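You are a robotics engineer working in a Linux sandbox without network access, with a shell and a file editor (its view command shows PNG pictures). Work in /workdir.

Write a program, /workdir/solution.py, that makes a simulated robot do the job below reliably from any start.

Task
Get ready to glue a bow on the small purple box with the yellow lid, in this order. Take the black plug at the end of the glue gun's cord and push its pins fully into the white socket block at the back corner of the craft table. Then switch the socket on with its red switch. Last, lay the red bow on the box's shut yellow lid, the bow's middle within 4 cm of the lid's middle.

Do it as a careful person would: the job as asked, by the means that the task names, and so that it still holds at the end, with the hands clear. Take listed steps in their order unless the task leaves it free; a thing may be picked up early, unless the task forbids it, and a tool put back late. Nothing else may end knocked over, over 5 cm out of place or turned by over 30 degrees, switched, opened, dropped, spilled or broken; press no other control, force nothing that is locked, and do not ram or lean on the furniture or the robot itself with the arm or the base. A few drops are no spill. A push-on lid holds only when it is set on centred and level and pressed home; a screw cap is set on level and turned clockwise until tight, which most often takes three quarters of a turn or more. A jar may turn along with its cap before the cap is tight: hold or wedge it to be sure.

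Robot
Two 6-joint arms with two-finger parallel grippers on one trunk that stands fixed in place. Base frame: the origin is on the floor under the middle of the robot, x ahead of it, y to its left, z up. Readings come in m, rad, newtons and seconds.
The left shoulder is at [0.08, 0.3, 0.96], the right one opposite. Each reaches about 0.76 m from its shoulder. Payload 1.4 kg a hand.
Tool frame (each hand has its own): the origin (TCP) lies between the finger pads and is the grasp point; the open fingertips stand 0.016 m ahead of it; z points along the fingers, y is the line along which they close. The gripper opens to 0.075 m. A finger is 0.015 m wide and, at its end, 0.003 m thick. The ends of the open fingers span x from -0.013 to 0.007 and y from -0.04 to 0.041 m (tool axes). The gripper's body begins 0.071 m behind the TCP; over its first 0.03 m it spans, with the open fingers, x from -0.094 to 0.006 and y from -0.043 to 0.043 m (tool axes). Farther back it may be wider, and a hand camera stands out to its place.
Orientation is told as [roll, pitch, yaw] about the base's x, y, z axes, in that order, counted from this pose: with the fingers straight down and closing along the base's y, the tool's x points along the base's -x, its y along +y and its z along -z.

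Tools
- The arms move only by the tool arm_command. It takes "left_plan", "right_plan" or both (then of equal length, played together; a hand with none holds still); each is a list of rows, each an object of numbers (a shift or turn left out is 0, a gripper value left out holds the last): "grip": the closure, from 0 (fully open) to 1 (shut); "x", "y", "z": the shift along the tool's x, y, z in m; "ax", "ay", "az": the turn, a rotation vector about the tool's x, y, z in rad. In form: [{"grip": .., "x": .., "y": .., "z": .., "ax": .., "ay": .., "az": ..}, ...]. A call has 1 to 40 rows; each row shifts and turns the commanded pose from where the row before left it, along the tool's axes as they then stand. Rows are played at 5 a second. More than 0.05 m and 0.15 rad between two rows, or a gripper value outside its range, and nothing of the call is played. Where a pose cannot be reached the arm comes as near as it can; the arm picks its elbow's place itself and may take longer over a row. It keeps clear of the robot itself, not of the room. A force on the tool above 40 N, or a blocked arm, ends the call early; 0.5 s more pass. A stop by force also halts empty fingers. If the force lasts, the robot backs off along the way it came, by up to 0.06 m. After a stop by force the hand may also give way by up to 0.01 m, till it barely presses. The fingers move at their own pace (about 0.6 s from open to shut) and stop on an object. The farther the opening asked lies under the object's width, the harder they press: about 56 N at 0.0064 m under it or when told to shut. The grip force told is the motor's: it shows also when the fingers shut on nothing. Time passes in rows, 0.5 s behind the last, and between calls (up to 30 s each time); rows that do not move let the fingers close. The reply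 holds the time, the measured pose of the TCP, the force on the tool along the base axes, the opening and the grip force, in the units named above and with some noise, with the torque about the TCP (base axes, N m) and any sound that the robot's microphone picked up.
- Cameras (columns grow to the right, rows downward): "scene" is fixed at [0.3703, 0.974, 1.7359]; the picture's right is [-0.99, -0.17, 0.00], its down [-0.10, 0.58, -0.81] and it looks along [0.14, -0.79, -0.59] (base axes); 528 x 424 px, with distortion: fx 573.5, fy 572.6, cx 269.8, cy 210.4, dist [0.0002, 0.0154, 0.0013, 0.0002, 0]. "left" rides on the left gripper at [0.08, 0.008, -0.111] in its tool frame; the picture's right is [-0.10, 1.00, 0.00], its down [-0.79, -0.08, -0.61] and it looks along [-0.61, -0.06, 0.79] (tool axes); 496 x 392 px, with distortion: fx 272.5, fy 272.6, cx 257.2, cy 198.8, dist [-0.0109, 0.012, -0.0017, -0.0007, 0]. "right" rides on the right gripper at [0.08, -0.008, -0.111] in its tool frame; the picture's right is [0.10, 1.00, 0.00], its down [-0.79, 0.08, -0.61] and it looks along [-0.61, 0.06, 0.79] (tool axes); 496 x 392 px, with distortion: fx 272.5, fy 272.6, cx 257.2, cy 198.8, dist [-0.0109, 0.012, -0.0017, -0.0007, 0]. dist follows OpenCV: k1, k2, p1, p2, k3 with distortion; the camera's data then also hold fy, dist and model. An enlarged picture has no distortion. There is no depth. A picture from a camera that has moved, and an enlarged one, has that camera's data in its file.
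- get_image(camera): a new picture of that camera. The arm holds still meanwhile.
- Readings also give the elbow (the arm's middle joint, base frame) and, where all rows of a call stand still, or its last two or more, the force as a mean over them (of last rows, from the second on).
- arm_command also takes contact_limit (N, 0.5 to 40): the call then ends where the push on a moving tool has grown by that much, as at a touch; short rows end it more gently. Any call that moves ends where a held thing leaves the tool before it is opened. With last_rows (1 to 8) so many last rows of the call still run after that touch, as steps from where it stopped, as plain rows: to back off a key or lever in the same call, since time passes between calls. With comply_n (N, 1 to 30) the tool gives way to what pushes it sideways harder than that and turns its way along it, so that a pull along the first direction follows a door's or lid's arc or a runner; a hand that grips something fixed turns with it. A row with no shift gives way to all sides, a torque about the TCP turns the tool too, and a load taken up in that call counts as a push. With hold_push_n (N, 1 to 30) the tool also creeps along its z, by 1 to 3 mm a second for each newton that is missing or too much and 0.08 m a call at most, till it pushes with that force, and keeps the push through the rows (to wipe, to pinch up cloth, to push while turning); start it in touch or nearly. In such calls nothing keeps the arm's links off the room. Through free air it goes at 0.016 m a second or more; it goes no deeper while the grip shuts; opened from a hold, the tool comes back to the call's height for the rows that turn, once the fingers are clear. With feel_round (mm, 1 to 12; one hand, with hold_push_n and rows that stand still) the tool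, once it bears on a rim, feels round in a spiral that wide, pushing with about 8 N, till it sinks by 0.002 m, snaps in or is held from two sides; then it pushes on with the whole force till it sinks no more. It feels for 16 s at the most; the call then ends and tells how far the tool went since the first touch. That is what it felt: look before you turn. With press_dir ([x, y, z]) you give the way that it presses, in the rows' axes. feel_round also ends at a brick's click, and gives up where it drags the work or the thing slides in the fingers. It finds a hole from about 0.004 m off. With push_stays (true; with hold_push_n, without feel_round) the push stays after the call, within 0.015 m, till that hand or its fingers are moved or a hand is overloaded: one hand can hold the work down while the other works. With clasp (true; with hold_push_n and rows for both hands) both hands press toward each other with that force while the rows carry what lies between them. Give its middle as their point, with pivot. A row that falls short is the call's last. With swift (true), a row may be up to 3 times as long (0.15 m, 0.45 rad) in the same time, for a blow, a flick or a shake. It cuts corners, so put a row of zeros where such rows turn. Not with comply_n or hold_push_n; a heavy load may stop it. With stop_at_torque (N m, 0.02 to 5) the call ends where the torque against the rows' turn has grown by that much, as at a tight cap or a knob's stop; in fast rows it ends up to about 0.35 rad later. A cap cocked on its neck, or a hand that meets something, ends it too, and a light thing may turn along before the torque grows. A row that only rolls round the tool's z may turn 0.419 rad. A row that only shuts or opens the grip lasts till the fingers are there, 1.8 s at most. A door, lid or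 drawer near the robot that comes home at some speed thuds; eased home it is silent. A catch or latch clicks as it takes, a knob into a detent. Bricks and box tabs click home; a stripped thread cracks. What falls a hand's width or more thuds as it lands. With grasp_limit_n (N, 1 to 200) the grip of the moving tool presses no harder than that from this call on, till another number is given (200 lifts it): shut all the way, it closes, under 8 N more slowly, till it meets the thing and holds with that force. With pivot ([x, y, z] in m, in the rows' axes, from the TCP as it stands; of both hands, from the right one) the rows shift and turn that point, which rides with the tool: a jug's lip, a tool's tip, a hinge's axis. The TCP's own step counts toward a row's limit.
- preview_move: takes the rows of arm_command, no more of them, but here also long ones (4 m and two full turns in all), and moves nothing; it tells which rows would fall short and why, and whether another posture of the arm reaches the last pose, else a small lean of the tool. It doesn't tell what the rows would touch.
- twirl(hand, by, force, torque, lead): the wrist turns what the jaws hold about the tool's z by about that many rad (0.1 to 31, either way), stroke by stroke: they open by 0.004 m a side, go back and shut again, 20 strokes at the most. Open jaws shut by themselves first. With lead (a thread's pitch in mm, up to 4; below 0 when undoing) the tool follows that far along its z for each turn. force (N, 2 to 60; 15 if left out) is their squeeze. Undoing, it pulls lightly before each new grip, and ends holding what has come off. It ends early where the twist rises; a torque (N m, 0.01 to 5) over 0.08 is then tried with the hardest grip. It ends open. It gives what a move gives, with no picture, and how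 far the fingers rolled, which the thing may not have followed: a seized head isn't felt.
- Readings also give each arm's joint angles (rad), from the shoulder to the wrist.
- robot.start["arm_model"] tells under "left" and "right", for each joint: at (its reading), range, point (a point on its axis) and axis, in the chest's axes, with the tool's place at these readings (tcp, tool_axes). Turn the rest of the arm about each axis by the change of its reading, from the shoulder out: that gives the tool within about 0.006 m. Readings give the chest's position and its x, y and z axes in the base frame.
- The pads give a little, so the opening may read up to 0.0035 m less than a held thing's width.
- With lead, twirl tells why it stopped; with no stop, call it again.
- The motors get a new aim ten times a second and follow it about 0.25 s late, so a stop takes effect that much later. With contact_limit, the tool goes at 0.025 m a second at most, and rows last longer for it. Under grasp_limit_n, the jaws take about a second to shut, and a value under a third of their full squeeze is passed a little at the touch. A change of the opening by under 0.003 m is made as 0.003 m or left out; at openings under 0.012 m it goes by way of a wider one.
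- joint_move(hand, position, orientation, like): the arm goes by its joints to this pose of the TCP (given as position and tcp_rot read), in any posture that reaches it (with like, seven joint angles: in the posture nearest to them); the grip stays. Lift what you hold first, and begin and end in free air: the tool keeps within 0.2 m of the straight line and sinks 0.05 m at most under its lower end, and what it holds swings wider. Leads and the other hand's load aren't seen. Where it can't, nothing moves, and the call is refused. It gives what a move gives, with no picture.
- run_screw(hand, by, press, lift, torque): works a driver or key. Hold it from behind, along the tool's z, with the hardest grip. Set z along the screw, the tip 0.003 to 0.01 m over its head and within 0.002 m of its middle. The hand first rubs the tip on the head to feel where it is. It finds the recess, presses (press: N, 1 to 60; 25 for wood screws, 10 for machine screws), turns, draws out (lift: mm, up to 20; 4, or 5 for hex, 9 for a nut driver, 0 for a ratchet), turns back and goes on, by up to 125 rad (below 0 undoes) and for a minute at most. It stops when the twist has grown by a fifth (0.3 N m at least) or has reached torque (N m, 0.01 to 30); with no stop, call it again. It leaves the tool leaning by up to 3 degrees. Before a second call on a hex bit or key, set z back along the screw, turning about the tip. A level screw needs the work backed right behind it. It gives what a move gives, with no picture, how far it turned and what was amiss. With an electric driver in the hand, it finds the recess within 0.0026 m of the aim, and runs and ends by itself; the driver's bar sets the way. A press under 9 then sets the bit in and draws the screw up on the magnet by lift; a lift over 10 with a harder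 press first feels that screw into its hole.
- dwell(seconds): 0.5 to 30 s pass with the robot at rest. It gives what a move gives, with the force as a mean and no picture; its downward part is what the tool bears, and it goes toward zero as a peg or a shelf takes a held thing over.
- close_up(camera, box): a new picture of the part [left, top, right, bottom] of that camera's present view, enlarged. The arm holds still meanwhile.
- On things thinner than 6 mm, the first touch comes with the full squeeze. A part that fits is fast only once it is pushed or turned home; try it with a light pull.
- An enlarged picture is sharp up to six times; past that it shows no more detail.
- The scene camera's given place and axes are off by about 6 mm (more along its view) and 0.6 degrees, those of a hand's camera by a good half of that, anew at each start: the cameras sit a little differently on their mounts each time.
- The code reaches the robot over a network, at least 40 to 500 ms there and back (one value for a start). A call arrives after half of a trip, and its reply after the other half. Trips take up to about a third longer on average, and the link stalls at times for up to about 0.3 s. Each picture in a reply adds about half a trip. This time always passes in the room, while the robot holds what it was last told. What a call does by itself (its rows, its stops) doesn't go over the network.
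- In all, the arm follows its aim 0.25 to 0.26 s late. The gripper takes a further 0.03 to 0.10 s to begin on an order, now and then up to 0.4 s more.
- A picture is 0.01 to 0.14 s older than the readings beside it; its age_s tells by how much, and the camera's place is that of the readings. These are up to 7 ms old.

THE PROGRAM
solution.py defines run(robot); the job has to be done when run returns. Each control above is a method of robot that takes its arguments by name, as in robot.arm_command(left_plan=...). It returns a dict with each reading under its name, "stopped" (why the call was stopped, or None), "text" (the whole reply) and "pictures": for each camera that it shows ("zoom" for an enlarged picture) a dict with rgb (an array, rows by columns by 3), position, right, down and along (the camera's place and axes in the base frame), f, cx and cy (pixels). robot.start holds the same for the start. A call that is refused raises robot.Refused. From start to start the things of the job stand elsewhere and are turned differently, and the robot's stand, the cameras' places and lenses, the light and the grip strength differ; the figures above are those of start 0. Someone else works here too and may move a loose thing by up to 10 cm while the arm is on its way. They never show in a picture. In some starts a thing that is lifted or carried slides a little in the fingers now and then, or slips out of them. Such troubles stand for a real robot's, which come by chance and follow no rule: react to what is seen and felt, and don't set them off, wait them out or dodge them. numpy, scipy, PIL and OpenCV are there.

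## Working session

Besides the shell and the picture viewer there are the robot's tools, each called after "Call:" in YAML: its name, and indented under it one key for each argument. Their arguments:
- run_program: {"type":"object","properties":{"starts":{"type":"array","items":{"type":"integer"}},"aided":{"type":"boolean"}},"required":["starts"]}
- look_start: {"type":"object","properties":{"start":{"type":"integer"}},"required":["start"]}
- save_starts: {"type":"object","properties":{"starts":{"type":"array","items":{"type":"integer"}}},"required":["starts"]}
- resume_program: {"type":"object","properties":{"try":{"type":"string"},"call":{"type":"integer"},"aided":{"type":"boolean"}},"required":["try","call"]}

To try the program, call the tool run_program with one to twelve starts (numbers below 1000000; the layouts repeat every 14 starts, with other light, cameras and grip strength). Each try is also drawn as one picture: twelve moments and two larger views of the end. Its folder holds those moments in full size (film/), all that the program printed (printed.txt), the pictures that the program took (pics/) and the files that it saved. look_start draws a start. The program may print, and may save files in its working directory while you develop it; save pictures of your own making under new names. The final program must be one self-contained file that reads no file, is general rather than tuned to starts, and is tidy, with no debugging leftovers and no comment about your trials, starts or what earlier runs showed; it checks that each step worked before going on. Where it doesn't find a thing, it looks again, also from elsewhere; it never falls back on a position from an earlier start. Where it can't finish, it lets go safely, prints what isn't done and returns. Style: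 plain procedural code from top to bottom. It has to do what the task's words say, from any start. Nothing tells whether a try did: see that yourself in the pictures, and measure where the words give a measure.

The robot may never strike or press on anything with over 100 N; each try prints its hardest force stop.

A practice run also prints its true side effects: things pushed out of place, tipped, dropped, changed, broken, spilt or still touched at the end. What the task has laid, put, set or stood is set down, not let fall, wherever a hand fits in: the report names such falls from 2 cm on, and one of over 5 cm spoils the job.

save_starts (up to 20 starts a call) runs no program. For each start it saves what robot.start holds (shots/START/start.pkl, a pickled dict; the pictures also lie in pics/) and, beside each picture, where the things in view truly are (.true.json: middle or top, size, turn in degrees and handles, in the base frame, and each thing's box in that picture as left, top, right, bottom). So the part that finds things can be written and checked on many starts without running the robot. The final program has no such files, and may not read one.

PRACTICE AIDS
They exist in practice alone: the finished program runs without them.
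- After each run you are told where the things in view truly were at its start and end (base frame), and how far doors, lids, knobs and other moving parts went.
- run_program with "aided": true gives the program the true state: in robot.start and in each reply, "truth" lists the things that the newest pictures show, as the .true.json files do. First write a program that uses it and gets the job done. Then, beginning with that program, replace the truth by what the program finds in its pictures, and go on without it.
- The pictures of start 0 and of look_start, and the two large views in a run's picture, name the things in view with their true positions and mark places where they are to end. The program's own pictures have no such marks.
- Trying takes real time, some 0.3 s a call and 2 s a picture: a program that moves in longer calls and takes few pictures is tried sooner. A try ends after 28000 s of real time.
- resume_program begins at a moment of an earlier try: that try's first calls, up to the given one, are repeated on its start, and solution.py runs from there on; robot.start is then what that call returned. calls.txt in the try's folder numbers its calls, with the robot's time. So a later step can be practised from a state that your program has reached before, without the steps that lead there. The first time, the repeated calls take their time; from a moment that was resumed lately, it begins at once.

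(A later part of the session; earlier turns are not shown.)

Call:
run_program:
  starts: [28,29,34,36,39,40,41,38,32,33,37,35]
  aided: true

```text
start 28: the program ran to its end; ended at 187 s after 168 calls; force stops 0; side effects: none; picture: runs/016_start28/film.png
truly, at the start (base frame, m): glue gun plug middle [0.576, 0.032, 0.841], turned -101.0 degrees; table socket middle [0.68, 0.35, 0.791], turned -90.0 degrees; socket switch middle [0.68, 0.282, 0.803], turned to -11.0 degrees (shut -11.0, open 11.0); bow middle [0.523, -0.25, 0.825], turned 162.0 degrees; keepsake box middle [0.516, -0.433, 0.882], turned 171.0 degrees; glue gun cord middle [0.324, 0.332, 0.78]; ink pad middle [0.415, -0.2, 0.827], turned -93.0 degrees; hot glue stick middle [0.54, 0.47, 0.867], slid to 0.0 (shut 0.0, open 0.049); rubber stamp middle [0.42, -0.1, 0.851], turned -82.0 degrees; keepsake box drawer middle [0.519, -0.415, 0.842], slid to 0.0 (shut 0.0, open 0.095); keepsake box lid middle [0.517, -0.429, 0.948], turned to -0.0 degrees (shut 0.0, open 110.0); glue gun middle [0.54, 0.554, 0.815], turned 90.0 degrees; glue gun trigger middle [0.54, 0.547, 0.807], turned to -0.0 degrees (shut 0.0, open 24.0); top craft chest drawer middle [0.502, -0.18, 0.697], slid to 0.0 (shut 0.0, open 0.353); stick-on gem middle [0.545, -0.13, 0.825], turned -90.0 degrees; backing card middle [0.545, -0.107, 0.82], turned -90.0 degrees
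truly, at the end (base frame, m): glue gun plug middle [0.68, 0.35, 0.805], turned -90.0 degrees; table socket middle [0.68, 0.35, 0.791], turned -90.0 degrees; socket switch middle [0.68, 0.282, 0.803], turned to 11.0 degrees (shut -11.0, open 11.0); bow middle [0.512, -0.43, 0.956], turned 162.0 degrees; keepsake box middle [0.516, -0.435, 0.882], turned 171.0 degrees; keepsake box lid middle [0.517, -0.431, 0.948], turned to -0.0 degrees (shut 0.0, open 110.0); keepsake box drawer middle [0.519, -0.417, 0.842], slid to 0.0 (shut 0.0, open 0.095); ink pad middle [0.415, -0.2, 0.827], turned -93.0 degrees; glue gun cord middle [0.35, 0.415, 0.767]; hot glue stick middle [0.54, 0.47, 0.867], slid to 0.0 (shut 0.0, open 0.049); rubber stamp middle [0.42, -0.1, 0.851], turned -82.0 degrees; glue gun middle [0.54, 0.554, 0.815], turned 90.0 degrees; glue gun trigger middle [0.54, 0.547, 0.807], turned to -0.0 degrees (shut 0.0, open 24.0); stick-on gem middle [0.545, -0.13, 0.825], turned -90.0 degrees; backing card middle [0.545, -0.107, 0.82], turned -90.0 degrees; stick-on gem middle [0.545, -0.085, 0.825], turned -90.0 degrees
truly, parts that move: socket switch turns from -11 (shut) to 11 (open) degrees: -11 at the start, -11 to 11 on the way, 11 at the end; hot glue stick slides from 0 (shut) to 49 (open) mm: 0 at the start, 0 to 0 on the way, 0 at the end; keepsake box drawer slides from 0 (shut) to 95 (open) mm: 0 at the start, 0 to 0 on the way, 0 at the end; keepsake box lid turns from 0 (shut) to 110 (open) degrees: -0 at the start, -0 to -0 on the way, -0 at the end; glue gun trigger turns from 0 (shut) to 24 (open) degrees: -0 at the start, -0 to -0 on the way, -0 at the end; top craft chest drawer slides from 0 (shut) to 353 (open) mm: 0 at the start, 0 to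 0 on the way, 0 at the end; small spray bottle trigger turns from 0 (shut) to 20 (open) degrees: -0 at the start, -0 to -0 on the way, -0 at the end; dial turns from 0 (shut) to 355 (open) degrees: 0 at the start, 0 to 0 on the way, 0 at the end
All done.

start 29: the program ran to its end; ended at 246 s after 150 calls; force stops 0; side effects: none; picture: runs/016_start29/film.png
truly, at the start (base frame, m): glue gun plug middle [0.454, 0.136, 0.841], turned -95.0 degrees; table socket middle [0.68, 0.35, 0.791], turned -90.0 degrees; socket switch middle [0.68, 0.282, 0.803], turned to -11.0 degrees (shut -11.0, open 11.0); bow middle [0.556, -0.231, 0.825], turned -18.0 degrees; keepsake box middle [0.54, -0.414, 0.882], turned -71.0 degrees; ink pad middle [0.415, -0.2, 0.827], turned -93.0 degrees; glue gun cord middle [0.274, 0.381, 0.774]; hot glue stick middle [0.54, 0.47, 0.867], slid to 0.0 (shut 0.0, open 0.049); rubber stamp middle [0.42, -0.1, 0.851], turned -82.0 degrees; keepsake box drawer middle [0.523, -0.42, 0.842], slid to 0.0 (shut 0.0, open 0.095); keepsake box lid middle [0.536, -0.415, 0.948], turned to -0.0 degrees (shut 0.0, open 110.0); glue gun middle [0.54, 0.554, 0.815], turned 90.0 degrees; glue gun trigger middle [0.54, 0.547, 0.807], turned to -0.0 degrees (shut 0.0, open 24.0); top craft chest drawer middle [0.502, -0.18, 0.697], slid to 0.0 (shut 0.0, open 0.353); stick-on gem middle [0.545, -0.13, 0.825], turned -90.0 degrees; backing card middle [0.545, -0.107, 0.82], turned -90.0 degrees
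truly, at the end (base frame, m): glue gun plug middle [0.68, 0.35, 0.805], turned -90.0 degrees; table socket middle [0.68, 0.35, 0.791], turned -90.0 degrees; socket switch middle [0.68, 0.282, 0.803], turned to 11.0 degrees (shut -11.0, open 11.0); bow middle [0.555, -0.419, 0.956], turned -21.0 degrees; keepsake box middle [0.542, -0.414, 0.882], turned -71.0 degrees; keepsake box lid middle [0.538, -0.416, 0.948], turned to -0.0 degrees (shut 0.0, open 110.0); ink pad middle [0.415, -0.2, 0.827], turned -93.0 degrees; keepsake box drawer middle [0.525, -0.42, 0.842], slid to 0.0 (shut 0.0, open 0.095); glue gun cord middle [0.366, 0.427, 0.768]; hot glue stick middle [0.54, 0.47, 0.867], slid to 0.0 (shut 0.0, open 0.049); rubber stamp middle [0.42, -0.1, 0.851], turned -82.0 degrees; glue gun middle [0.54, 0.554, 0.815], turned 90.0 degrees; glue gun trigger middle [0.54, 0.547, 0.807], turned to -0.0 degrees (shut 0.0, open 24.0); stick-on gem middle [0.545, -0.13, 0.825], turned -90.0 degrees; backing card middle [0.545, -0.107, 0.82], turned -90.0 degrees; stick-on gem middle [0.545, -0.085, 0.825], turned -90.0 degrees
truly, parts that move: socket switch turns from -11 (shut) to 11 (open) degrees: -11 at the start, -11 to 11 on the way, 11 at the end; hot glue stick slides from 0 (shut) to 49 (open) mm: 0 at the start, 0 to 0 on the way, 0 at the end; keepsake box drawer slides from 0 (shut) to 95 (open) mm: 0 at the start, 0 to 0 on the way, 0 at the end; keepsake box lid turns from 0 (shut) to 110 (open) degrees: -0 at the start, -0 to -0 on the way, -0 at the end; glue gun trigger turns from 0 (shut) to 24 (open) degrees: -0 at the start, -0 to -0 on the way, -0 at the end; top craft chest drawer slides from 0 (shut) to 353 (open) mm: 0 at the start, 0 to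 0 on the way, 0 at the end; small spray bottle trigger turns from 0 (shut) to 20 (open) degrees: -0 at the start, -0 to -0 on the way, -0 at the end; dial turns from 0 (shut) to 355 (open) degrees: 0 at the start, 0 to 0 on the way, 0 at the end
All done.

start 34: the program ran to its end; ended at 172 s after 150 calls; force stops 0; side effects: none; picture: runs/016_start34/film.png
truly, at the start (base frame, m): glue gun plug middle [0.431, 0.054, 0.841], turned -124.0 degrees; table socket middle [0.58, 0.35, 0.791], turned -90.0 degrees; socket switch middle [0.58, 0.282, 0.803], turned to -11.0 degrees (shut -11.0, open 11.0); bow middle [0.397, -0.238, 0.825], turned 121.0 degrees; keepsake box middle [0.412, -0.444, 0.882], turned 170.0 degrees; keepsake box drawer middle [0.415, -0.426, 0.842], slid to 0.0003 (shut 0.0, open 0.095); ink pad middle [0.315, -0.2, 0.827], turned -93.0 degrees; keepsake box lid middle [0.413, -0.44, 0.948], turned to -0.0 degrees (shut 0.0, open 110.0); hot glue stick middle [0.44, 0.47, 0.867], slid to 0.0 (shut 0.0, open 0.049); stick-on gem middle [0.445, -0.13, 0.825], turned -90.0 degrees; backing card middle [0.445, -0.107, 0.82], turned -90.0 degrees; top craft chest drawer middle [0.402, -0.18, 0.697], slid to 0.0 (shut 0.0, open 0.353); rubber stamp middle [0.32, -0.1, 0.851], turned -82.0 degrees; glue gun cord middle [0.217, 0.35, 0.776]; stick-on gem middle [0.445, -0.085, 0.825], turned -90.0 degrees; dial middle [0.62, -0.23, 0.868], turned to 0.0 degrees (shut 0.0, open 355.0)
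truly, at the end (base frame, m): glue gun plug middle [0.58, 0.35, 0.805], turned -90.0 degrees; table socket middle [0.58, 0.35, 0.791], turned -90.0 degrees; socket switch middle [0.58, 0.282, 0.803], turned to 11.0 degrees (shut -11.0, open 11.0); bow middle [0.413, -0.445, 0.956], turned 153.0 degrees; keepsake box middle [0.414, -0.442, 0.882], turned 170.0 degrees; keepsake box lid middle [0.415, -0.438, 0.948], turned to -0.0 degrees (shut 0.0, open 110.0); hot glue stick middle [0.44, 0.47, 0.867], slid to 0.0 (shut 0.0, open 0.049); keepsake box drawer middle [0.417, -0.424, 0.842], slid to 0.0 (shut 0.0, open 0.095); ink pad middle [0.315, -0.2, 0.827], turned -93.0 degrees; glue gun cord middle [0.253, 0.414, 0.768]; glue gun middle [0.44, 0.554, 0.815], turned 90.0 degrees; rubber stamp middle [0.32, -0.1, 0.851], turned -82.0 degrees; stick-on gem middle [0.445, -0.13, 0.825], turned -90.0 degrees; backing card middle [0.445, -0.107, 0.82], turned -90.0 degrees; dial middle [0.62, -0.23, 0.868], turned to 0.0 degrees (shut 0.0, open 355.0); stick-on gem middle [0.445, -0.085, 0.825], turned -90.0 degrees
truly, parts that move: socket switch turns from -11 (shut) to 11 (open) degrees: -11 at the start, -11 to 11 on the way, 11 at the end; keepsake box drawer slides from 0 (shut) to 95 (open) mm: 0.3 at the start, 0 to 0.3 on the way, 0 at the end; keepsake box lid turns from 0 (shut) to 110 (open) degrees: -0 at the start, -0 to -0 on the way, -0 at the end; hot glue stick slides from 0 (shut) to 49 (open) mm: 0 at the start, 0 to 0 on the way, 0 at the end; top craft chest drawer slides from 0 (shut) to 353 (open) mm: 0 at the start, 0 to 0 on the way, 0 at the end; dial turns from 0 (shut) to 355 (open) degrees: 0 at the start, 0 to 0 on the way, 0 at the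 end; small spray bottle trigger turns from 0 (shut) to 20 (open) degrees: -0 at the start, -0 to -0 on the way, -0 at the end
All done.

start 36: the program ran to its end; ended at 243 s after 170 calls; force stops 0; side effects: none; picture: runs/016_start36/film.png
truly, at the start (base frame, m): glue gun plug middle [0.424, 0.13, 0.841], turned -133.0 degrees; table socket middle [0.68, 0.35, 0.791], turned -90.0 degrees; socket switch middle [0.68, 0.282, 0.803], turned to -11.0 degrees (shut -11.0, open 11.0); bow middle [0.636, -0.24, 0.825], turned -74.0 degrees; keepsake box middle [0.502, -0.421, 0.882], turned -98.0 degrees; ink pad middle [0.415, -0.2, 0.827], turned -93.0 degrees; glue gun cord middle [0.275, 0.386, 0.772]; keepsake box drawer middle [0.484, -0.419, 0.842], slid to 0.0 (shut 0.0, open 0.095); hot glue stick middle [0.54, 0.47, 0.867], slid to 0.0 (shut 0.0, open 0.049); rubber stamp middle [0.42, -0.1, 0.851], turned -82.0 degrees; keepsake box lid middle [0.498, -0.42, 0.948], turned to -0.0 degrees (shut 0.0, open 110.0); glue gun middle [0.54, 0.554, 0.815], turned 90.0 degrees; glue gun trigger middle [0.54, 0.547, 0.807], turned to -0.0 degrees (shut 0.0, open 24.0); top craft chest drawer middle [0.502, -0.18, 0.697], slid to 0.0 (shut 0.0, open 0.353); stick-on gem middle [0.545, -0.13, 0.825], turned -90.0 degrees; backing card middle [0.545, -0.107, 0.82], turned -90.0 degrees
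truly, at the end (base frame, m): glue gun plug middle [0.68, 0.35, 0.805], turned -90.0 degrees; table socket middle [0.68, 0.35, 0.791], turned -90.0 degrees; socket switch middle [0.68, 0.282, 0.803], turned to 11.0 degrees (shut -11.0, open 11.0); bow middle [0.501, -0.43, 0.956], turned -52.0 degrees; keepsake box middle [0.502, -0.421, 0.882], turned -98.0 degrees; keepsake box lid middle [0.498, -0.421, 0.948], turned to -0.0 degrees (shut 0.0, open 110.0); keepsake box drawer middle [0.484, -0.419, 0.842], slid to 0.0 (shut 0.0, open 0.095); ink pad middle [0.415, -0.2, 0.827], turned -93.0 degrees; glue gun cord middle [0.359, 0.418, 0.767]; hot glue stick middle [0.54, 0.47, 0.867], slid to 0.0 (shut 0.0, open 0.049); rubber stamp middle [0.42, -0.1, 0.851], turned -82.0 degrees; glue gun middle [0.54, 0.554, 0.815], turned 90.0 degrees; stick-on gem middle [0.545, -0.13, 0.825], turned -90.0 degrees; backing card middle [0.545, -0.107, 0.82], turned -90.0 degrees; stick-on gem middle [0.545, -0.085, 0.825], turned -90.0 degrees; top craft chest drawer middle [0.502, -0.18, 0.697], slid to 0.0 (shut 0.0, open 0.353)
truly, parts that move: socket switch turns from -11 (shut) to 11 (open) degrees: -11 at the start, -11 to 11 on the way, 11 at the end; keepsake box drawer slides from 0 (shut) to 95 (open) mm: 0 at the start, 0 to 0 on the way, 0 at the end; hot glue stick slides from 0 (shut) to 49 (open) mm: 0 at the start, 0 to 0 on the way, 0 at the end; keepsake box lid turns from 0 (shut) to 110 (open) degrees: -0 at the start, -0 to -0 on the way, -0 at the end; glue gun trigger turns from 0 (shut) to 24 (open) degrees: -0 at the start, -0 to -0 on the way, -0 at the end; top craft chest drawer slides from 0 (shut) to 353 (open) mm: 0 at the start, 0 to 0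 on the way, 0 at the end; small spray bottle trigger turns from 0 (shut) to 20 (open) degrees: -0 at the start, -0 to -0 on the way, -0 at the end; dial turns from 0 (shut) to 355 (open) degrees: 0 at the start, 0 to 0 on the way, 0 at the end
All done.

start 39: the program ran to its end; ended at 236 s after 189 calls; force stops 1, the hardest at 40 N; side effects: none; picture: runs/016_start39/film.png
truly, at the start (base frame, m): glue gun plug middle [0.537, 0.111, 0.841], turned 43.0 degrees; table socket middle [0.63, 0.35, 0.791], turned -90.0 degrees; socket switch middle [0.63, 0.282, 0.803], turned to -11.0 degrees (shut -11.0, open 11.0); bow middle [0.537, -0.234, 0.825], turned -78.0 degrees; keepsake box middle [0.501, -0.416, 0.882], turned 112.0 degrees; ink pad middle [0.365, -0.2, 0.827], turned -93.0 degrees; rubber stamp middle [0.37, -0.1, 0.851], turned -82.0 degrees; stick-on gem middle [0.495, -0.13, 0.825], turned -90.0 degrees; glue gun cord middle [0.314, 0.202, 0.788]; backing card middle [0.495, -0.107, 0.82], turned -90.0 degrees; stick-on gem middle [0.495, -0.085, 0.825], turned -90.0 degrees; hot glue stick middle [0.49, 0.47, 0.867], slid to 0.0 (shut 0.0, open 0.049); top craft chest drawer middle [0.452, -0.18, 0.697], slid to 0.0 (shut 0.0, open 0.353); keepsake box drawer middle [0.518, -0.409, 0.842], slid to 0.0 (shut 0.0, open 0.095); keepsake box lid middle [0.505, -0.415, 0.948], turned to -0.0 degrees (shut 0.0, open 110.0); glue gun middle [0.49, 0.554, 0.815], turned 90.0 degrees
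truly, at the end (base frame, m): glue gun plug middle [0.63, 0.35, 0.805], turned 90.0 degrees; table socket middle [0.63, 0.35, 0.791], turned -90.0 degrees; socket switch middle [0.63, 0.282, 0.803], turned to 11.0 degrees (shut -11.0, open 11.0); bow middle [0.504, -0.418, 0.956], turned -23.0 degrees; keepsake box middle [0.501, -0.417, 0.882], turned 112.0 degrees; keepsake box lid middle [0.505, -0.416, 0.948], turned to -0.0 degrees (shut 0.0, open 110.0); hot glue stick middle [0.49, 0.47, 0.867], slid to 0.0 (shut 0.0, open 0.049); ink pad middle [0.365, -0.2, 0.827], turned -93.0 degrees; glue gun cord middle [0.397, 0.289, 0.796]; keepsake box drawer middle [0.518, -0.41, 0.842], slid to 0.0 (shut 0.0, open 0.095); rubber stamp middle [0.37, -0.1, 0.851], turned -82.0 degrees; glue gun middle [0.49, 0.554, 0.815], turned 90.0 degrees; stick-on gem middle [0.495, -0.13, 0.825], turned -90.0 degrees; backing card middle [0.495, -0.107, 0.82], turned -90.0 degrees; stick-on gem middle [0.495, -0.085, 0.825], turned -90.0 degrees; dial middle [0.67, -0.23, 0.868], turned to 0.0 degrees (shut 0.0, open 355.0)
truly, parts that move: socket switch turns from -11 (shut) to 11 (open) degrees: -11 at the start, -11 to 11 on the way, 11 at the end; hot glue stick slides from 0 (shut) to 49 (open) mm: 0 at the start, 0 to 0 on the way, 0 at the end; top craft chest drawer slides from 0 (shut) to 353 (open) mm: 0 at the start, 0 to 0 on the way, 0 at the end; keepsake box drawer slides from 0 (shut) to 95 (open) mm: 0 at the start, 0 to 0 on the way, 0 at the end; keepsake box lid turns from 0 (shut) to 110 (open) degrees: -0 at the start, -0 to -0 on the way, -0 at the end; dial turns from 0 (shut) to 355 (open) degrees: 0 at the start, 0 to 0 on the way, 0 at the end
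All done.

start 40: the program ran to its end; ended at 169 s after 153 calls; force stops 0; side effects: none; picture: runs/016_start40/film.png
truly, at the start (base frame, m): glue gun plug middle [0.49, 0.012, 0.841], turned -162.0 degrees; table socket middle [0.63, 0.35, 0.791], turned -90.0 degrees; socket switch middle [0.63, 0.282, 0.803], turned to -11.0 degrees (shut -11.0, open 11.0); bow middle [0.525, -0.239, 0.825], turned 102.0 degrees; keepsake box middle [0.493, -0.4, 0.882], turned 5.0 degrees; ink pad middle [0.365, -0.2, 0.827], turned -93.0 degrees; rubber stamp middle [0.37, -0.1, 0.851], turned -82.0 degrees; stick-on gem middle [0.495, -0.13, 0.825], turned -90.0 degrees; glue gun cord middle [0.276, 0.338, 0.778]; backing card middle [0.495, -0.107, 0.82], turned -90.0 degrees; stick-on gem middle [0.495, -0.085, 0.825], turned -90.0 degrees; hot glue stick middle [0.49, 0.47, 0.867], slid to 0.0 (shut 0.0, open 0.049); top craft chest drawer middle [0.452, -0.18, 0.697], slid to 0.0 (shut 0.0, open 0.353); keepsake box lid middle [0.493, -0.404, 0.948], turned to -0.0 degrees (shut 0.0, open 110.0); glue gun middle [0.49, 0.554, 0.815], turned 90.0 degrees; sponge middle [0.62, -0.12, 0.836]
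truly, at the end (base frame, m): glue gun plug middle [0.63, 0.35, 0.805], turned -90.0 degrees; table socket middle [0.63, 0.35, 0.791], turned -90.0 degrees; socket switch middle [0.63, 0.282, 0.803], turned to 11.0 degrees (shut -11.0, open 11.0); bow middle [0.496, -0.407, 0.956], turned 164.0 degrees; keepsake box middle [0.493, -0.4, 0.882], turned 5.0 degrees; keepsake box lid middle [0.493, -0.404, 0.948], turned to -0.0 degrees (shut 0.0, open 110.0); ink pad middle [0.365, -0.2, 0.827], turned -93.0 degrees; glue gun cord middle [0.288, 0.4, 0.768]; rubber stamp middle [0.37, -0.1, 0.851], turned -82.0 degrees; stick-on gem middle [0.495, -0.13, 0.825], turned -90.0 degrees; backing card middle [0.495, -0.107, 0.82], turned -90.0 degrees; stick-on gem middle [0.495, -0.085, 0.825], turned -90.0 degrees; dial middle [0.67, -0.23, 0.868], turned to 0.0 degrees (shut 0.0, open 355.0); paint bottle middle [0.648, -0.225, 1.336], turned -90.0 degrees; kitchen timer middle [0.67, -0.23, 0.837], turned -90.0 degrees; top craft chest drawer middle [0.452, -0.18, 0.697], slid to 0.0 (shut 0.0, open 0.353)
truly, parts that move: socket switch turns from -11 (shut) to 11 (open) degrees: -11 at the start, -11 to 11 on the way, 11 at the end; hot glue stick slides from 0 (shut) to 49 (open) mm: 0 at the start, 0 to 0 on the way, 0 at the end; top craft chest drawer slides from 0 (shut) to 353 (open) mm: 0 at the start, 0 to 0 on the way, 0 at the end; keepsake box lid turns from 0 (shut) to 110 (open) degrees: -0 at the start, -0 to -0 on the way, -0 at the end; glue gun trigger turns from 0 (shut) to 24 (open) degrees: -0 at the start, -0 to -0 on the way, -0 at the end; dial turns from 0 (shut) to 355 (open) degrees: 0 at the start, 0 to 0 on the way, 0 at the end; small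 spray bottle trigger turns from 0 (shut) to 20 (open) degrees: -0 at the start, -0 to -0 on the way, -0 at the end
All done.

start 41: the program ran to its end; ended at 192 s after 149 calls; force stops 1, the hardest at 40 N; side effects: none; picture: runs/016_start41/film.png
truly, at the start (base frame, m): glue gun plug middle [0.462, 0.134, 0.841], turned -22.0 degrees; table socket middle [0.58, 0.4, 0.791], turned -90.0 degrees; socket switch middle [0.58, 0.332, 0.803], turned to -11.0 degrees (shut -11.0, open 11.0); bow middle [0.484, -0.186, 0.825], turned -20.0 degrees; keepsake box middle [0.592, -0.417, 0.882], turned -24.0 degrees; ink pad middle [0.315, -0.15, 0.827], turned -93.0 degrees; glue gun cord middle [0.211, 0.361, 0.782]; hot glue stick middle [0.44, 0.52, 0.867], slid to 0.0 (shut 0.0, open 0.049); stick-on gem middle [0.445, -0.08, 0.825], turned -90.0 degrees; keepsake box lid middle [0.59, -0.421, 0.948], turned to -0.0 degrees (shut 0.0, open 110.0); dial middle [0.62, -0.18, 0.868], turned to 0.0 degrees (shut 0.0, open 355.0); top craft chest drawer middle [0.402, -0.13, 0.697], slid to 0.0 (shut 0.0, open 0.353); backing card middle [0.445, -0.057, 0.82], turned -90.0 degrees; kitchen timer middle [0.62, -0.18, 0.837], turned -90.0 degrees; bead jar lid middle [0.62, 0.17, 0.909], turned -90.0 degrees; bead jar middle [0.62, 0.17, 0.866], turned -90.0 degrees
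truly, at the end (base frame, m): glue gun plug middle [0.58, 0.4, 0.805], turned -90.0 degrees; table socket middle [0.58, 0.4, 0.791], turned -90.0 degrees; socket switch middle [0.58, 0.332, 0.803], turned to 11.0 degrees (shut -11.0, open 11.0); bow middle [0.594, -0.415, 0.956], turned -9.0 degrees; keepsake box middle [0.593, -0.415, 0.882], turned -24.0 degrees; keepsake box lid middle [0.591, -0.419, 0.948], turned to -0.0 degrees (shut 0.0, open 110.0); ink pad middle [0.315, -0.15, 0.827], turned -93.0 degrees; glue gun cord middle [0.253, 0.474, 0.767]; glue gun middle [0.44, 0.604, 0.815], turned 90.0 degrees; keepsake box drawer middle [0.585, -0.432, 0.842], slid to 0.0 (shut 0.0, open 0.095); bead jar lid middle [0.62, 0.17, 0.909], turned -90.0 degrees; rubber stamp middle [0.32, -0.05, 0.851], turned -82.0 degrees; paint bottle middle [0.569, 0.194, 1.336], turned -84.0 degrees; stick-on gem middle [0.445, -0.08, 0.825], turned -90.0 degrees; dial middle [0.62, -0.18, 0.868], turned to 0.0 degrees (shut 0.0, open 355.0); bead jar middle [0.62, 0.17, 0.866], turned -90.0 degrees
truly, parts that move: socket switch turns from -11 (shut) to 11 (open) degrees: -11 at the start, -11 to 11 on the way, 11 at the end; hot glue stick slides from 0 (shut) to 49 (open) mm: 0 at the start, 0 to 0 on the way, 0 at the end; keepsake box lid turns from 0 (shut) to 110 (open) degrees: -0 at the start, -0 to -0 on the way, -0 at the end; dial turns from 0 (shut) to 355 (open) degrees: 0 at the start, 0 to 0 on the way, 0 at the end; top craft chest drawer slides from 0 (shut) to 353 (open) mm: 0 at the start, 0 to 0 on the way, 0 at the end; keepsake box drawer slides from 0 (shut) to 95 (open) mm: 0 at the start, 0 to 0 on the way, 0 at the end
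All done.

start 38: the program ran to its end; ended at 611 s after 634 calls; force stops 1, the hardest at 40 N; side effects: none; picture: runs/016_start38/film.png
truly, at the start (base frame, m): glue gun plug middle [0.523, 0.078, 0.841], turned -108.0 degrees; table socket middle [0.58, 0.4, 0.791], turned -90.0 degrees; socket switch middle [0.58, 0.332, 0.803], turned to -11.0 degrees (shut -11.0, open 11.0); bow middle [0.53, -0.151, 0.825], turned -10.0 degrees; keepsake box middle [0.589, -0.394, 0.882], turned -74.0 degrees; ink pad middle [0.315, -0.15, 0.827], turned -93.0 degrees; glue gun cord middle [0.245, 0.378, 0.781]; keepsake box drawer middle [0.572, -0.399, 0.842], slid to 0.0 (shut 0.0, open 0.095); keepsake box lid middle [0.585, -0.395, 0.948], turned to -0.0 degrees (shut 0.0, open 110.0); stick-on gem middle [0.445, -0.08, 0.825], turned -90.0 degrees; top craft chest drawer middle [0.402, -0.13, 0.697], slid to 0.0 (shut 0.0, open 0.353); dial middle [0.62, -0.18, 0.868], turned to 0.0 degrees (shut 0.0, open 355.0); backing card middle [0.445, -0.057, 0.82], turned -90.0 degrees; bead jar lid middle [0.62, 0.17, 0.909], turned -90.0 degrees; kitchen timer middle [0.62, -0.18, 0.837], turned -90.0 degrees; bead jar middle [0.62, 0.17, 0.866], turned -90.0 degrees
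truly, at the end (base frame, m): glue gun plug middle [0.58, 0.4, 0.805], turned -90.0 degrees; table socket middle [0.58, 0.4, 0.791], turned -90.0 degrees; socket switch middle [0.58, 0.332, 0.803], turned to 11.0 degrees (shut -11.0, open 11.0); bow middle [0.53, -0.151, 0.825], turned -10.0 degrees; keepsake box middle [0.589, -0.394, 0.882], turned -74.0 degrees; hot glue stick middle [0.44, 0.52, 0.867], slid to 0.0 (shut 0.0, open 0.049); keepsake box lid middle [0.585, -0.395, 0.948], turned to -0.0 degrees (shut 0.0, open 110.0); ink pad middle [0.315, -0.15, 0.827], turned -93.0 degrees; glue gun cord middle [0.245, 0.463, 0.771]; keepsake box drawer middle [0.572, -0.399, 0.842], slid to 0.0 (shut 0.0, open 0.095); glue gun middle [0.44, 0.604, 0.815], turned 90.0 degrees; glue gun trigger middle [0.44, 0.597, 0.807], turned to -0.0 degrees (shut 0.0, open 24.0); bead jar lid middle [0.62, 0.17, 0.909], turned -90.0 degrees; rubber stamp middle [0.32, -0.05, 0.851], turned -82.0 degrees; stick-on gem middle [0.445, -0.08, 0.825], turned -90.0 degrees; paint bottle middle [0.569, 0.194, 1.336], turned -84.0 degrees
truly, parts that move: socket switch turns from -11 (shut) to 11 (open) degrees: -11 at the start, -11 to 11 on the way, 11 at the end; keepsake box drawer slides from 0 (shut) to 95 (open) mm: 0 at the start, 0 to 0 on the way, 0 at the end; keepsake box lid turns from 0 (shut) to 110 (open) degrees: -0 at the start, -0 to -0 on the way, -0 at the end; top craft chest drawer slides from 0 (shut) to 353 (open) mm: 0 at the start, 0 to 0 on the way, 0 at the end; dial turns from 0 (shut) to 355 (open) degrees: 0 at the start, 0 to 0 on the way, 0 at the end; small spray bottle trigger turns from 0 (shut) to 20 (open) degrees: -0 at the start, -0 to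 -0 on the way, -0 at the end; hot glue stick slides from 0 (shut) to 49 (open) mm: 0 at the start, 0 to 0 on the way, 0 at the end; glue gun trigger turns from 0 (shut) to 24 (open) degrees: -0 at the start, -0 to -0 on the way, -0 at the end
Not done: lay the bow on the lid (the bow got away too often).

start 32: the program ran to its end; ended at 235 s after 203 calls; force stops 0; side effects: none; picture: runs/016_start32/film.png
truly, at the start (base frame, m): glue gun plug middle [0.479, 0.118, 0.841], turned 74.0 degrees; table socket middle [0.68, 0.4, 0.791], turned -90.0 degrees; socket switch middle [0.68, 0.332, 0.803], turned to -11.0 degrees (shut -11.0, open 11.0); bow middle [0.621, -0.223, 0.825], turned -55.0 degrees; keepsake box middle [0.499, -0.423, 0.882], turned -98.0 degrees; glue gun cord middle [0.35, 0.386, 0.778]; ink pad middle [0.415, -0.15, 0.827], turned -93.0 degrees; keepsake box drawer middle [0.481, -0.42, 0.842], slid to 0.0 (shut 0.0, open 0.095); keepsake box lid middle [0.495, -0.422, 0.948], turned to -0.0 degrees (shut 0.0, open 110.0); hot glue stick middle [0.54, 0.52, 0.867], slid to 0.0 (shut 0.0, open 0.049); rubber stamp middle [0.42, -0.05, 0.851], turned -82.0 degrees; top craft chest drawer middle [0.502, -0.13, 0.697], slid to 0.0 (shut 0.0, open 0.353); glue gun middle [0.54, 0.604, 0.815], turned 90.0 degrees; stick-on gem middle [0.545, -0.08, 0.825], turned -90.0 degrees; bead jar middle [0.72, 0.17, 0.866], turned -90.0 degrees; bead jar lid middle [0.72, 0.17, 0.909], turned -90.0 degrees
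truly, at the end (base frame, m): glue gun plug middle [0.68, 0.4, 0.805], turned 90.0 degrees; table socket middle [0.68, 0.4, 0.791], turned -90.0 degrees; socket switch middle [0.68, 0.332, 0.803], turned to 11.0 degrees (shut -11.0, open 11.0); bow middle [0.495, -0.419, 0.956], turned -52.0 degrees; keepsake box middle [0.504, -0.422, 0.882], turned -99.0 degrees; keepsake box lid middle [0.501, -0.422, 0.948], turned to -0.0 degrees (shut 0.0, open 110.0); keepsake box drawer middle [0.486, -0.42, 0.842], slid to 0.0003 (shut 0.0, open 0.095); ink pad middle [0.415, -0.15, 0.827], turned -93.0 degrees; glue gun cord middle [0.429, 0.47, 0.768]; hot glue stick middle [0.54, 0.52, 0.867], slid to 0.0 (shut 0.0, open 0.049); rubber stamp middle [0.42, -0.05, 0.851], turned -82.0 degrees; stick-on gem middle [0.545, -0.08, 0.825], turned -90.0 degrees
truly, parts that move: socket switch turns from -11 (shut) to 11 (open) degrees: -11 at the start, -11 to 11 on the way, 11 at the end; keepsake box drawer slides from 0 (shut) to 95 (open) mm: 0 at the start, 0 to 0.3 on the way, 0.3 at the end; keepsake box lid turns from 0 (shut) to 110 (open) degrees: -0 at the start, -0 to -0 on the way, -0 at the end; hot glue stick slides from 0 (shut) to 49 (open) mm: 0 at the start, 0 to 0 on the way, 0 at the end; top craft chest drawer slides from 0 (shut) to 353 (open) mm: 0 at the start, 0 to 0 on the way, 0 at the end; small spray bottle trigger turns from 0 (shut) to 20 (open) degrees: -0 at the start, -0 to -0 on the way, -0 at the end; dial turns from 0 (shut) to 355 (open) degrees: 0 at the start, 0 to 0 on the way, 0 at the end
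All done.

start 33: the program ran to its end; ended at 177 s after 136 calls; force stops 0; side effects: none; picture: runs/016_start33/film.png
truly, at the start (base frame, m): glue gun plug middle [0.445, 0.138, 0.841], turned 163.0 degrees; table socket middle [0.63, 0.35, 0.791], turned -90.0 degrees; socket switch middle [0.63, 0.282, 0.803], turned to -11.0 degrees (shut -11.0, open 11.0); bow middle [0.51, -0.214, 0.825], turned 48.0 degrees; keepsake box middle [0.438, -0.476, 0.882], turned -108.0 degrees; ink pad middle [0.365, -0.2, 0.827], turned -93.0 degrees; stick-on gem middle [0.495, -0.13, 0.825], turned -90.0 degrees; glue gun cord middle [0.27, 0.37, 0.769]; dial middle [0.67, -0.23, 0.868], turned to 0.0 degrees (shut 0.0, open 355.0); kitchen timer middle [0.67, -0.23, 0.837], turned -90.0 degrees; keepsake box drawer middle [0.421, -0.47, 0.842], slid to 0.0 (shut 0.0, open 0.095); hot glue stick middle [0.49, 0.47, 0.867], slid to 0.0 (shut 0.0, open 0.049); backing card middle [0.495, -0.107, 0.82], turned -90.0 degrees; keepsake box lid middle [0.434, -0.475, 0.948], turned to -0.0 degrees (shut 0.0, open 110.0); top craft chest drawer middle [0.452, -0.18, 0.697], slid to 0.0 (shut 0.0, open 0.353); stick-on gem middle [0.495, -0.085, 0.825], turned -90.0 degrees
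truly, at the end (base frame, m): glue gun plug middle [0.63, 0.35, 0.805], turned -90.0 degrees; table socket middle [0.63, 0.35, 0.791], turned -90.0 degrees; socket switch middle [0.63, 0.282, 0.803], turned to 11.0 degrees (shut -11.0, open 11.0); bow middle [0.428, -0.478, 0.956], turned -62.0 degrees; keepsake box middle [0.435, -0.478, 0.882], turned -108.0 degrees; keepsake box lid middle [0.432, -0.477, 0.948], turned to -0.0 degrees (shut 0.0, open 110.0); keepsake box drawer middle [0.418, -0.472, 0.842], slid to 0.0 (shut 0.0, open 0.095); hot glue stick middle [0.49, 0.47, 0.867], slid to 0.0 (shut 0.0, open 0.049); ink pad middle [0.365, -0.2, 0.827], turned -93.0 degrees; glue gun cord middle [0.293, 0.388, 0.765]; glue gun middle [0.49, 0.554, 0.815], turned 90.0 degrees; rubber stamp middle [0.37, -0.1, 0.851], turned -82.0 degrees; stick-on gem middle [0.495, -0.13, 0.825], turned -90.0 degrees; backing card middle [0.495, -0.107, 0.82], turned -90.0 degrees; stick-on gem middle [0.495, -0.085, 0.825], turned -90.0 degrees; dial middle [0.67, -0.23, 0.868], turned to 0.0 degrees (shut 0.0, open 355.0)
truly, parts that move: socket switch turns from -11 (shut) to 11 (open) degrees: -11 at the start, -11 to 11 on the way, 11 at the end; dial turns from 0 (shut) to 355 (open) degrees: 0 at the start, 0 to 0 on the way, 0 at the end; keepsake box drawer slides from 0 (shut) to 95 (open) mm: 0 at the start, 0 to 0 on the way, 0 at the end; hot glue stick slides from 0 (shut) to 49 (open) mm: 0 at the start, 0 to 0 on the way, 0 at the end; keepsake box lid turns from 0 (shut) to 110 (open) degrees: -0 at the start, -0 to -0 on the way, -0 at the end; top craft chest drawer slides from 0 (shut) to 353 (open) mm: 0 at the start, 0 to 0 on the way, 0 at the end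; small spray bottle trigger turns from 0 (shut) to 20 (open) degrees: -0 at the start, -0 to -0 on the way, -0 at the end
All done.

start 37: the program ran to its end; ended at 169 s after 150 calls; force stops 0; side effects: none; picture: runs/016_start37/film.png
truly, at the start (base frame, m): glue gun plug middle [0.425, 0.114, 0.841], turned 54.0 degrees; table socket middle [0.63, 0.35, 0.791], turned -90.0 degrees; socket switch middle [0.63, 0.282, 0.803], turned to -11.0 degrees (shut -11.0, open 11.0); bow middle [0.479, -0.18, 0.825], turned -8.0 degrees; keepsake box middle [0.471, -0.418, 0.882], turned -15.0 degrees; ink pad middle [0.365, -0.2, 0.827], turned -93.0 degrees; rubber stamp middle [0.37, -0.1, 0.851], turned -82.0 degrees; glue gun cord middle [0.304, 0.347, 0.777]; stick-on gem middle [0.495, -0.13, 0.825], turned -90.0 degrees; backing card middle [0.495, -0.107, 0.82], turned -90.0 degrees; stick-on gem middle [0.495, -0.085, 0.825], turned -90.0 degrees; hot glue stick middle [0.49, 0.47, 0.867], slid to 0.0 (shut 0.0, open 0.049); top craft chest drawer middle [0.452, -0.18, 0.697], slid to 0.0 (shut 0.0, open 0.353); keepsake box lid middle [0.47, -0.422, 0.948], turned to -0.0 degrees (shut 0.0, open 110.0); glue gun middle [0.49, 0.554, 0.815], turned 90.0 degrees; sponge middle [0.62, -0.12, 0.836]
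truly, at the end (base frame, m): glue gun plug middle [0.63, 0.35, 0.805], turned 90.0 degrees; table socket middle [0.63, 0.35, 0.791], turned -90.0 degrees; socket switch middle [0.63, 0.282, 0.803], turned to 11.0 degrees (shut -11.0, open 11.0); bow middle [0.464, -0.424, 0.956], turned -19.0 degrees; keepsake box middle [0.471, -0.419, 0.882], turned -15.0 degrees; keepsake box lid middle [0.47, -0.423, 0.948], turned to -0.0 degrees (shut 0.0, open 110.0); hot glue stick middle [0.49, 0.47, 0.867], slid to 0.0 (shut 0.0, open 0.049); ink pad middle [0.365, -0.2, 0.827], turned -93.0 degrees; glue gun cord middle [0.379, 0.419, 0.768]; rubber stamp middle [0.37, -0.1, 0.851], turned -82.0 degrees; glue gun middle [0.49, 0.554, 0.815], turned 90.0 degrees; stick-on gem middle [0.497, -0.134, 0.825], turned -89.0 degrees; backing card middle [0.496, -0.111, 0.82], turned -89.0 degrees; stick-on gem middle [0.496, -0.089, 0.825], turned -89.0 degrees; dial middle [0.67, -0.23, 0.868], turned to 0.0 degrees (shut 0.0, open 355.0); paint bottle middle [0.648, -0.225, 1.336], turned -90.0 degrees
truly, parts that move: socket switch turns from -11 (shut) to 11 (open) degrees: -11 at the start, -11 to 11 on the way, 11 at the end; hot glue stick slides from 0 (shut) to 49 (open) mm: 0 at the start, 0 to 0 on the way, 0 at the end; top craft chest drawer slides from 0 (shut) to 353 (open) mm: 0 at the start, 0 to 0 on the way, 0 at the end; keepsake box lid turns from 0 (shut) to 110 (open) degrees: -0 at the start, -0 to -0 on the way, -0 at the end; dial turns from 0 (shut) to 355 (open) degrees: 0 at the start, 0 to 0 on the way, 0 at the end; small spray bottle trigger turns from 0 (shut) to 20 (open) degrees: -0 at the start, -0 to -0 on the way, -0 at the end
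All done.

start 35: the program ran to its end; ended at 187 s after 169 calls; force stops 0; side effects: none; picture: runs/016_start35/film.png
truly, at the start (base frame, m): glue gun plug middle [0.535, 0.14, 0.841], turned 154.0 degrees; table socket middle [0.68, 0.4, 0.791], turned -90.0 degrees; socket switch middle [0.68, 0.332, 0.803], turned to -11.0 degrees (shut -11.0, open 11.0); bow middle [0.426, -0.27, 0.825], turned -45.0 degrees; keepsake box middle [0.624, -0.43, 0.882], turned -82.0 degrees; ink pad middle [0.415, -0.15, 0.827], turned -93.0 degrees; glue gun cord middle [0.335, 0.409, 0.775]; keepsake box drawer middle [0.606, -0.433, 0.842], slid to 0.0 (shut 0.0, open 0.095); rubber stamp middle [0.42, -0.05, 0.851], turned -82.0 degrees; hot glue stick middle [0.54, 0.52, 0.867], slid to 0.0 (shut 0.0, open 0.049); keepsake box lid middle [0.62, -0.431, 0.948], turned to -0.0 degrees (shut 0.0, open 110.0); stick-on gem middle [0.545, -0.08, 0.825], turned -90.0 degrees; top craft chest drawer middle [0.502, -0.13, 0.697], slid to 0.0 (shut 0.0, open 0.353); backing card middle [0.545, -0.057, 0.82], turned -90.0 degrees; stick-on gem middle [0.545, -0.035, 0.825], turned -90.0 degrees; glue gun middle [0.54, 0.604, 0.815], turned 90.0 degrees
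truly, at the end (base frame, m): glue gun plug middle [0.68, 0.4, 0.805], turned 90.0 degrees; table socket middle [0.68, 0.4, 0.791], turned -90.0 degrees; socket switch middle [0.68, 0.332, 0.803], turned to 11.0 degrees (shut -11.0, open 11.0); bow middle [0.622, -0.43, 0.956], turned -36.0 degrees; keepsake box middle [0.621, -0.429, 0.882], turned -82.0 degrees; keepsake box lid middle [0.617, -0.43, 0.948], turned to -0.0 degrees (shut 0.0, open 110.0); ink pad middle [0.415, -0.15, 0.827], turned -93.0 degrees; glue gun cord middle [0.448, 0.472, 0.766]; keepsake box drawer middle [0.603, -0.432, 0.842], slid to 0.0 (shut 0.0, open 0.095); rubber stamp middle [0.42, -0.05, 0.851], turned -82.0 degrees; stick-on gem middle [0.545, -0.08, 0.825], turned -90.0 degrees
truly, parts that move: socket switch turns from -11 (shut) to 11 (open) degrees: -11 at the start, -11 to 11 on the way, 11 at the end; keepsake box drawer slides from 0 (shut) to 95 (open) mm: 0 at the start, 0 to 0 on the way, 0 at the end; hot glue stick slides from 0 (shut) to 49 (open) mm: 0 at the start, 0 to 0 on the way, 0 at the end; keepsake box lid turns from 0 (shut) to 110 (open) degrees: -0 at the start, -0 to -0 on the way, -0 at the end; top craft chest drawer slides from 0 (shut) to 353 (open) mm: 0 at the start, 0 to 0 on the way, 0 at the end; small spray bottle trigger turns from 0 (shut) to 20 (open) degrees: -0 at the start, -0 to -0 on the way, -0 at the end; dial turns from 0 (shut) to 355 (open) degrees: 0 at the start, 0 to 0 on the way, 0 at the end
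All done.
```

```bash
cd /workdir; grep -E "bow|touched|gap|laid|stop|down" runs/016_start38/trace.txt | grep -v -E "see_lid|see_bow" | cut -c1-220 | tail -60 | head -36; for s in 28 29 34 36 39 40 41 32 33 37 35; do echo == $s; grep -E "touched|laid \[|bow grasp|in socket|pressed|poke" runs/016_start$s/trace.txt | cut -c1-60 | tr '\n' '|'; echo; done
```

```text
#30 gap 0.035 50.900
#457 down [12.9 12.5 12.0 11.3 11.1 10.5 10.0]
#483 gap 0.035 51.100
#512 stop left stopped in row 9 (left hand): the arm was blocked; the commanded pose is now the measured one
#513 stop left stopped in row 6 (left hand): the force on the tool passed its limit at 40 N (the readings are from after the stop); the commanded pose is now the measured one
#533 down [10.8 6.5 4.0 3.7 1.9 1.4 1.2 0.4 0.0 -0.2 -0.7]
#544 laid None False
#549 bow grasp -20.920 0 15
#552 stop right stopped in row 9 (right hand): the arm was blocked (forearm on something outside); the commanded pose is now the measured one
#554 stop right stopped in row 4 (right hand): the arm was blocked (forearm on something outside); the commanded pose is now the measured one
#560 laid None False
#565 bow grasp -21.346 0 15
#568 stop right stopped in row 9 (right hand): the arm was blocked (forearm on something outside); the commanded pose is now the measured one
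#570 stop right stopped in row 3 (right hand): the arm was blocked (forearm on something outside); the commanded pose is now the measured one
#575 stop right stopped in row 7 (right hand): the arm was blocked; the commanded pose is now the measured one
#576 laid None False
#582 bow grasp -21.368 0 15
#585 stop right stopped in row 9 (right hand): the arm was blocked (forearm on something outside); the commanded pose is now the measured one
#594 laid None False
#599 bow grasp -21.537 0 15
#602 stop right stopped in row 9 (right hand): the arm was blocked (forearm on something outside); the commanded pose is now the measured one
#607 stop right stopped in row 3 (right hand): the arm was blocked; the commanded pose is now the measured one
#609 stop right stopped in row 3 (right hand): the arm was blocked; the commanded pose is now the measured one
#610 laid None False
#616 bow grasp -20.498 0 15
#619 stop right stopped in row 9 (right hand): the arm was blocked (forearm on something outside); the commanded pose is now the measured one
#621 stop right stopped in row 5 (right hand): the arm was blocked; the commanded pose is now the measured one
#624 stop right stopped in row 3 (right hand): the arm was blocked; the commanded pose is now the measured one
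#626 stop right stopped in row 3 (right hand): the arm was blocked; the commanded pose is now the measured one
#627 laid None False
== 28
#65 pressed 35 True|#70 in socket 0.860 [-0.0 -0.2 11.9] [0.2 -0.2 11.7] [0.68, |#86 poke [0.4 -0.3 -1.8]|#103 poke [6.8 -0.6 -1.5]|#118 bow grasp -12.421 0 15|#137 touched [0.524 -0.250 0.817] [0.525 -0.249 0.827]|#166 laid [-9.3 3.8 7.0] True|
== 29
#60 pressed 35 True|#65 in socket 0.890 [0.0 0.1 12.1] [-0.1 0.1 12.2] [0.68, 0.|#82 poke [9.5 -0.4 -3.8]|#97 bow grasp -26.472 170 40|#112 touched [0.551 -0.235 0.827] [0.555 -0.233 0.827]|#127 touched [0.535 -0.225 0.820] [0.535 -0.224 0.827]|#148 laid [13.4 -3.2 7.0] True|
== 34
#62 pressed 35 True|#67 in socket 0.910 [0.0 0.1 12.2] [0.4 0.0 11.8] [0.58, 0.3|#90 poke [8.5 -0.7 -10.7]|#105 bow grasp -52.933 0 15|#123 touched [0.393 -0.234 0.816] [0.393 -0.234 0.827]|#148 laid [-5.8 -4.6 7.0] True|
== 36
#62 pressed 35 False|#63 pressed 38 True|#68 in socket 0.900 [0.0 0.2 12.1] [0.4 0.2 11.8] [0.68, 0.3|#82 poke [6.9 -0.4 1.3]|#97 bow grasp -55.816 20 45|#117 bow grasp -66.822 0 25|#132 touched [0.576 -0.248 0.826] [0.578 -0.248 0.827]|#146 touched [0.573 -0.241 0.821] [0.574 -0.241 0.827]|#168 laid [-0.9 -8.3 7.0] True|
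== 39
#59 pressed 35 True|#64 in socket 0.940 [0.0 0.1 11.8] [0.1 0.1 11.8] [0.63, 0.3|#78 poke [-1.6 0.1 -0.5]|#97 poke [8.5 -0.7 -2.2]|#112 bow grasp -82.988 0 25|#130 touched [0.536 -0.226 0.819] [0.537 -0.225 0.827]|#144 bow grasp -76.646 0 30|#161 touched [0.463 -0.245 0.820] [0.465 -0.243 0.827]|#187 laid [-2.2 -1.1 7.0] True|
== 40
#67 pressed 35 True|#72 in socket 0.920 [0.0 0.0 12.0] [0.9 -0.1 11.3] [0.63, 0.|#91 poke [8.2 -0.1 -1.7]|#106 bow grasp -78.427 0 15|#125 touched [0.527 -0.229 0.813] [0.530 -0.229 0.827]|#151 laid [3.9 -2.0 7.0] True|
== 41
#59 pressed 35 True|#64 in socket 0.880 [0.0 0.2 12.1] [0.3 0.1 11.9] [0.58, 0.4|#80 poke [9.1 0.2 -1.4]|#96 bow grasp -16.812 0 15|#115 touched [0.479 -0.181 0.812] [0.479 -0.181 0.827]|#147 laid [-2.1 5.2 7.0] True|
== 32
#63 pressed 35 False|#64 pressed 38 False|#69 in socket 0.880 [0.0 0.1 25.5] [0.7 0.1 25.1] [0.681, 0.|#84 poke [4.9 0.9 6.5]|#89 in socket 0.930 [-0.0 -0.5 15.8] [-0.2 -0.5 16.0] [0.68,|#101 poke [4.2 1.5 5.8]|#106 in socket 0.900 [-0.0 -0.0 11.5] [-0.1 -0.0 11.5] [0.68|#124 poke [5.2 0.1 -3.2]|#139 bow grasp -48.497 10 40|#157 bow grasp -63.252 10 35|#178 touched [0.593 -0.284 0.824] [0.594 -0.286 0.827]|#201 laid [-8.3 4.3 7.0] True|
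== 33
#55 pressed 35 False|#56 pressed 38 True|#61 in socket 0.910 [0.0 0.1 12.2] [0.2 0.1 12.0] [0.63, 0.3|#77 poke [6.7 -0.5 -5.4]|#92 bow grasp 48.984 0 15|#109 touched [0.511 -0.217 0.826] [0.511 -0.216 0.827]|#134 laid [-7.0 -0.5 7.0] True|
== 37
#59 pressed 35 True|#64 in socket 0.940 [-0.0 -0.1 11.8] [0.3 -0.1 11.6] [0.63, |#85 poke [5.6 -0.2 -11.5]|#103 bow grasp -3.549 0 15|#124 touched [0.476 -0.180 0.815] [0.474 -0.181 0.827]|#148 laid [-12.0 -0.7 7.0] True|
== 35
#74 pressed 35 True|#79 in socket 0.890 [-0.0 -0.0 11.9] [0.4 -0.0 11.6] [0.68, |#104 poke [8.3 0.7 -15.9]|#119 bow grasp -44.647 0 15|#135 touched [0.427 -0.275 0.826] [0.431 -0.275 0.827]|#167 laid [1.2 0.5 7.0] True|
```

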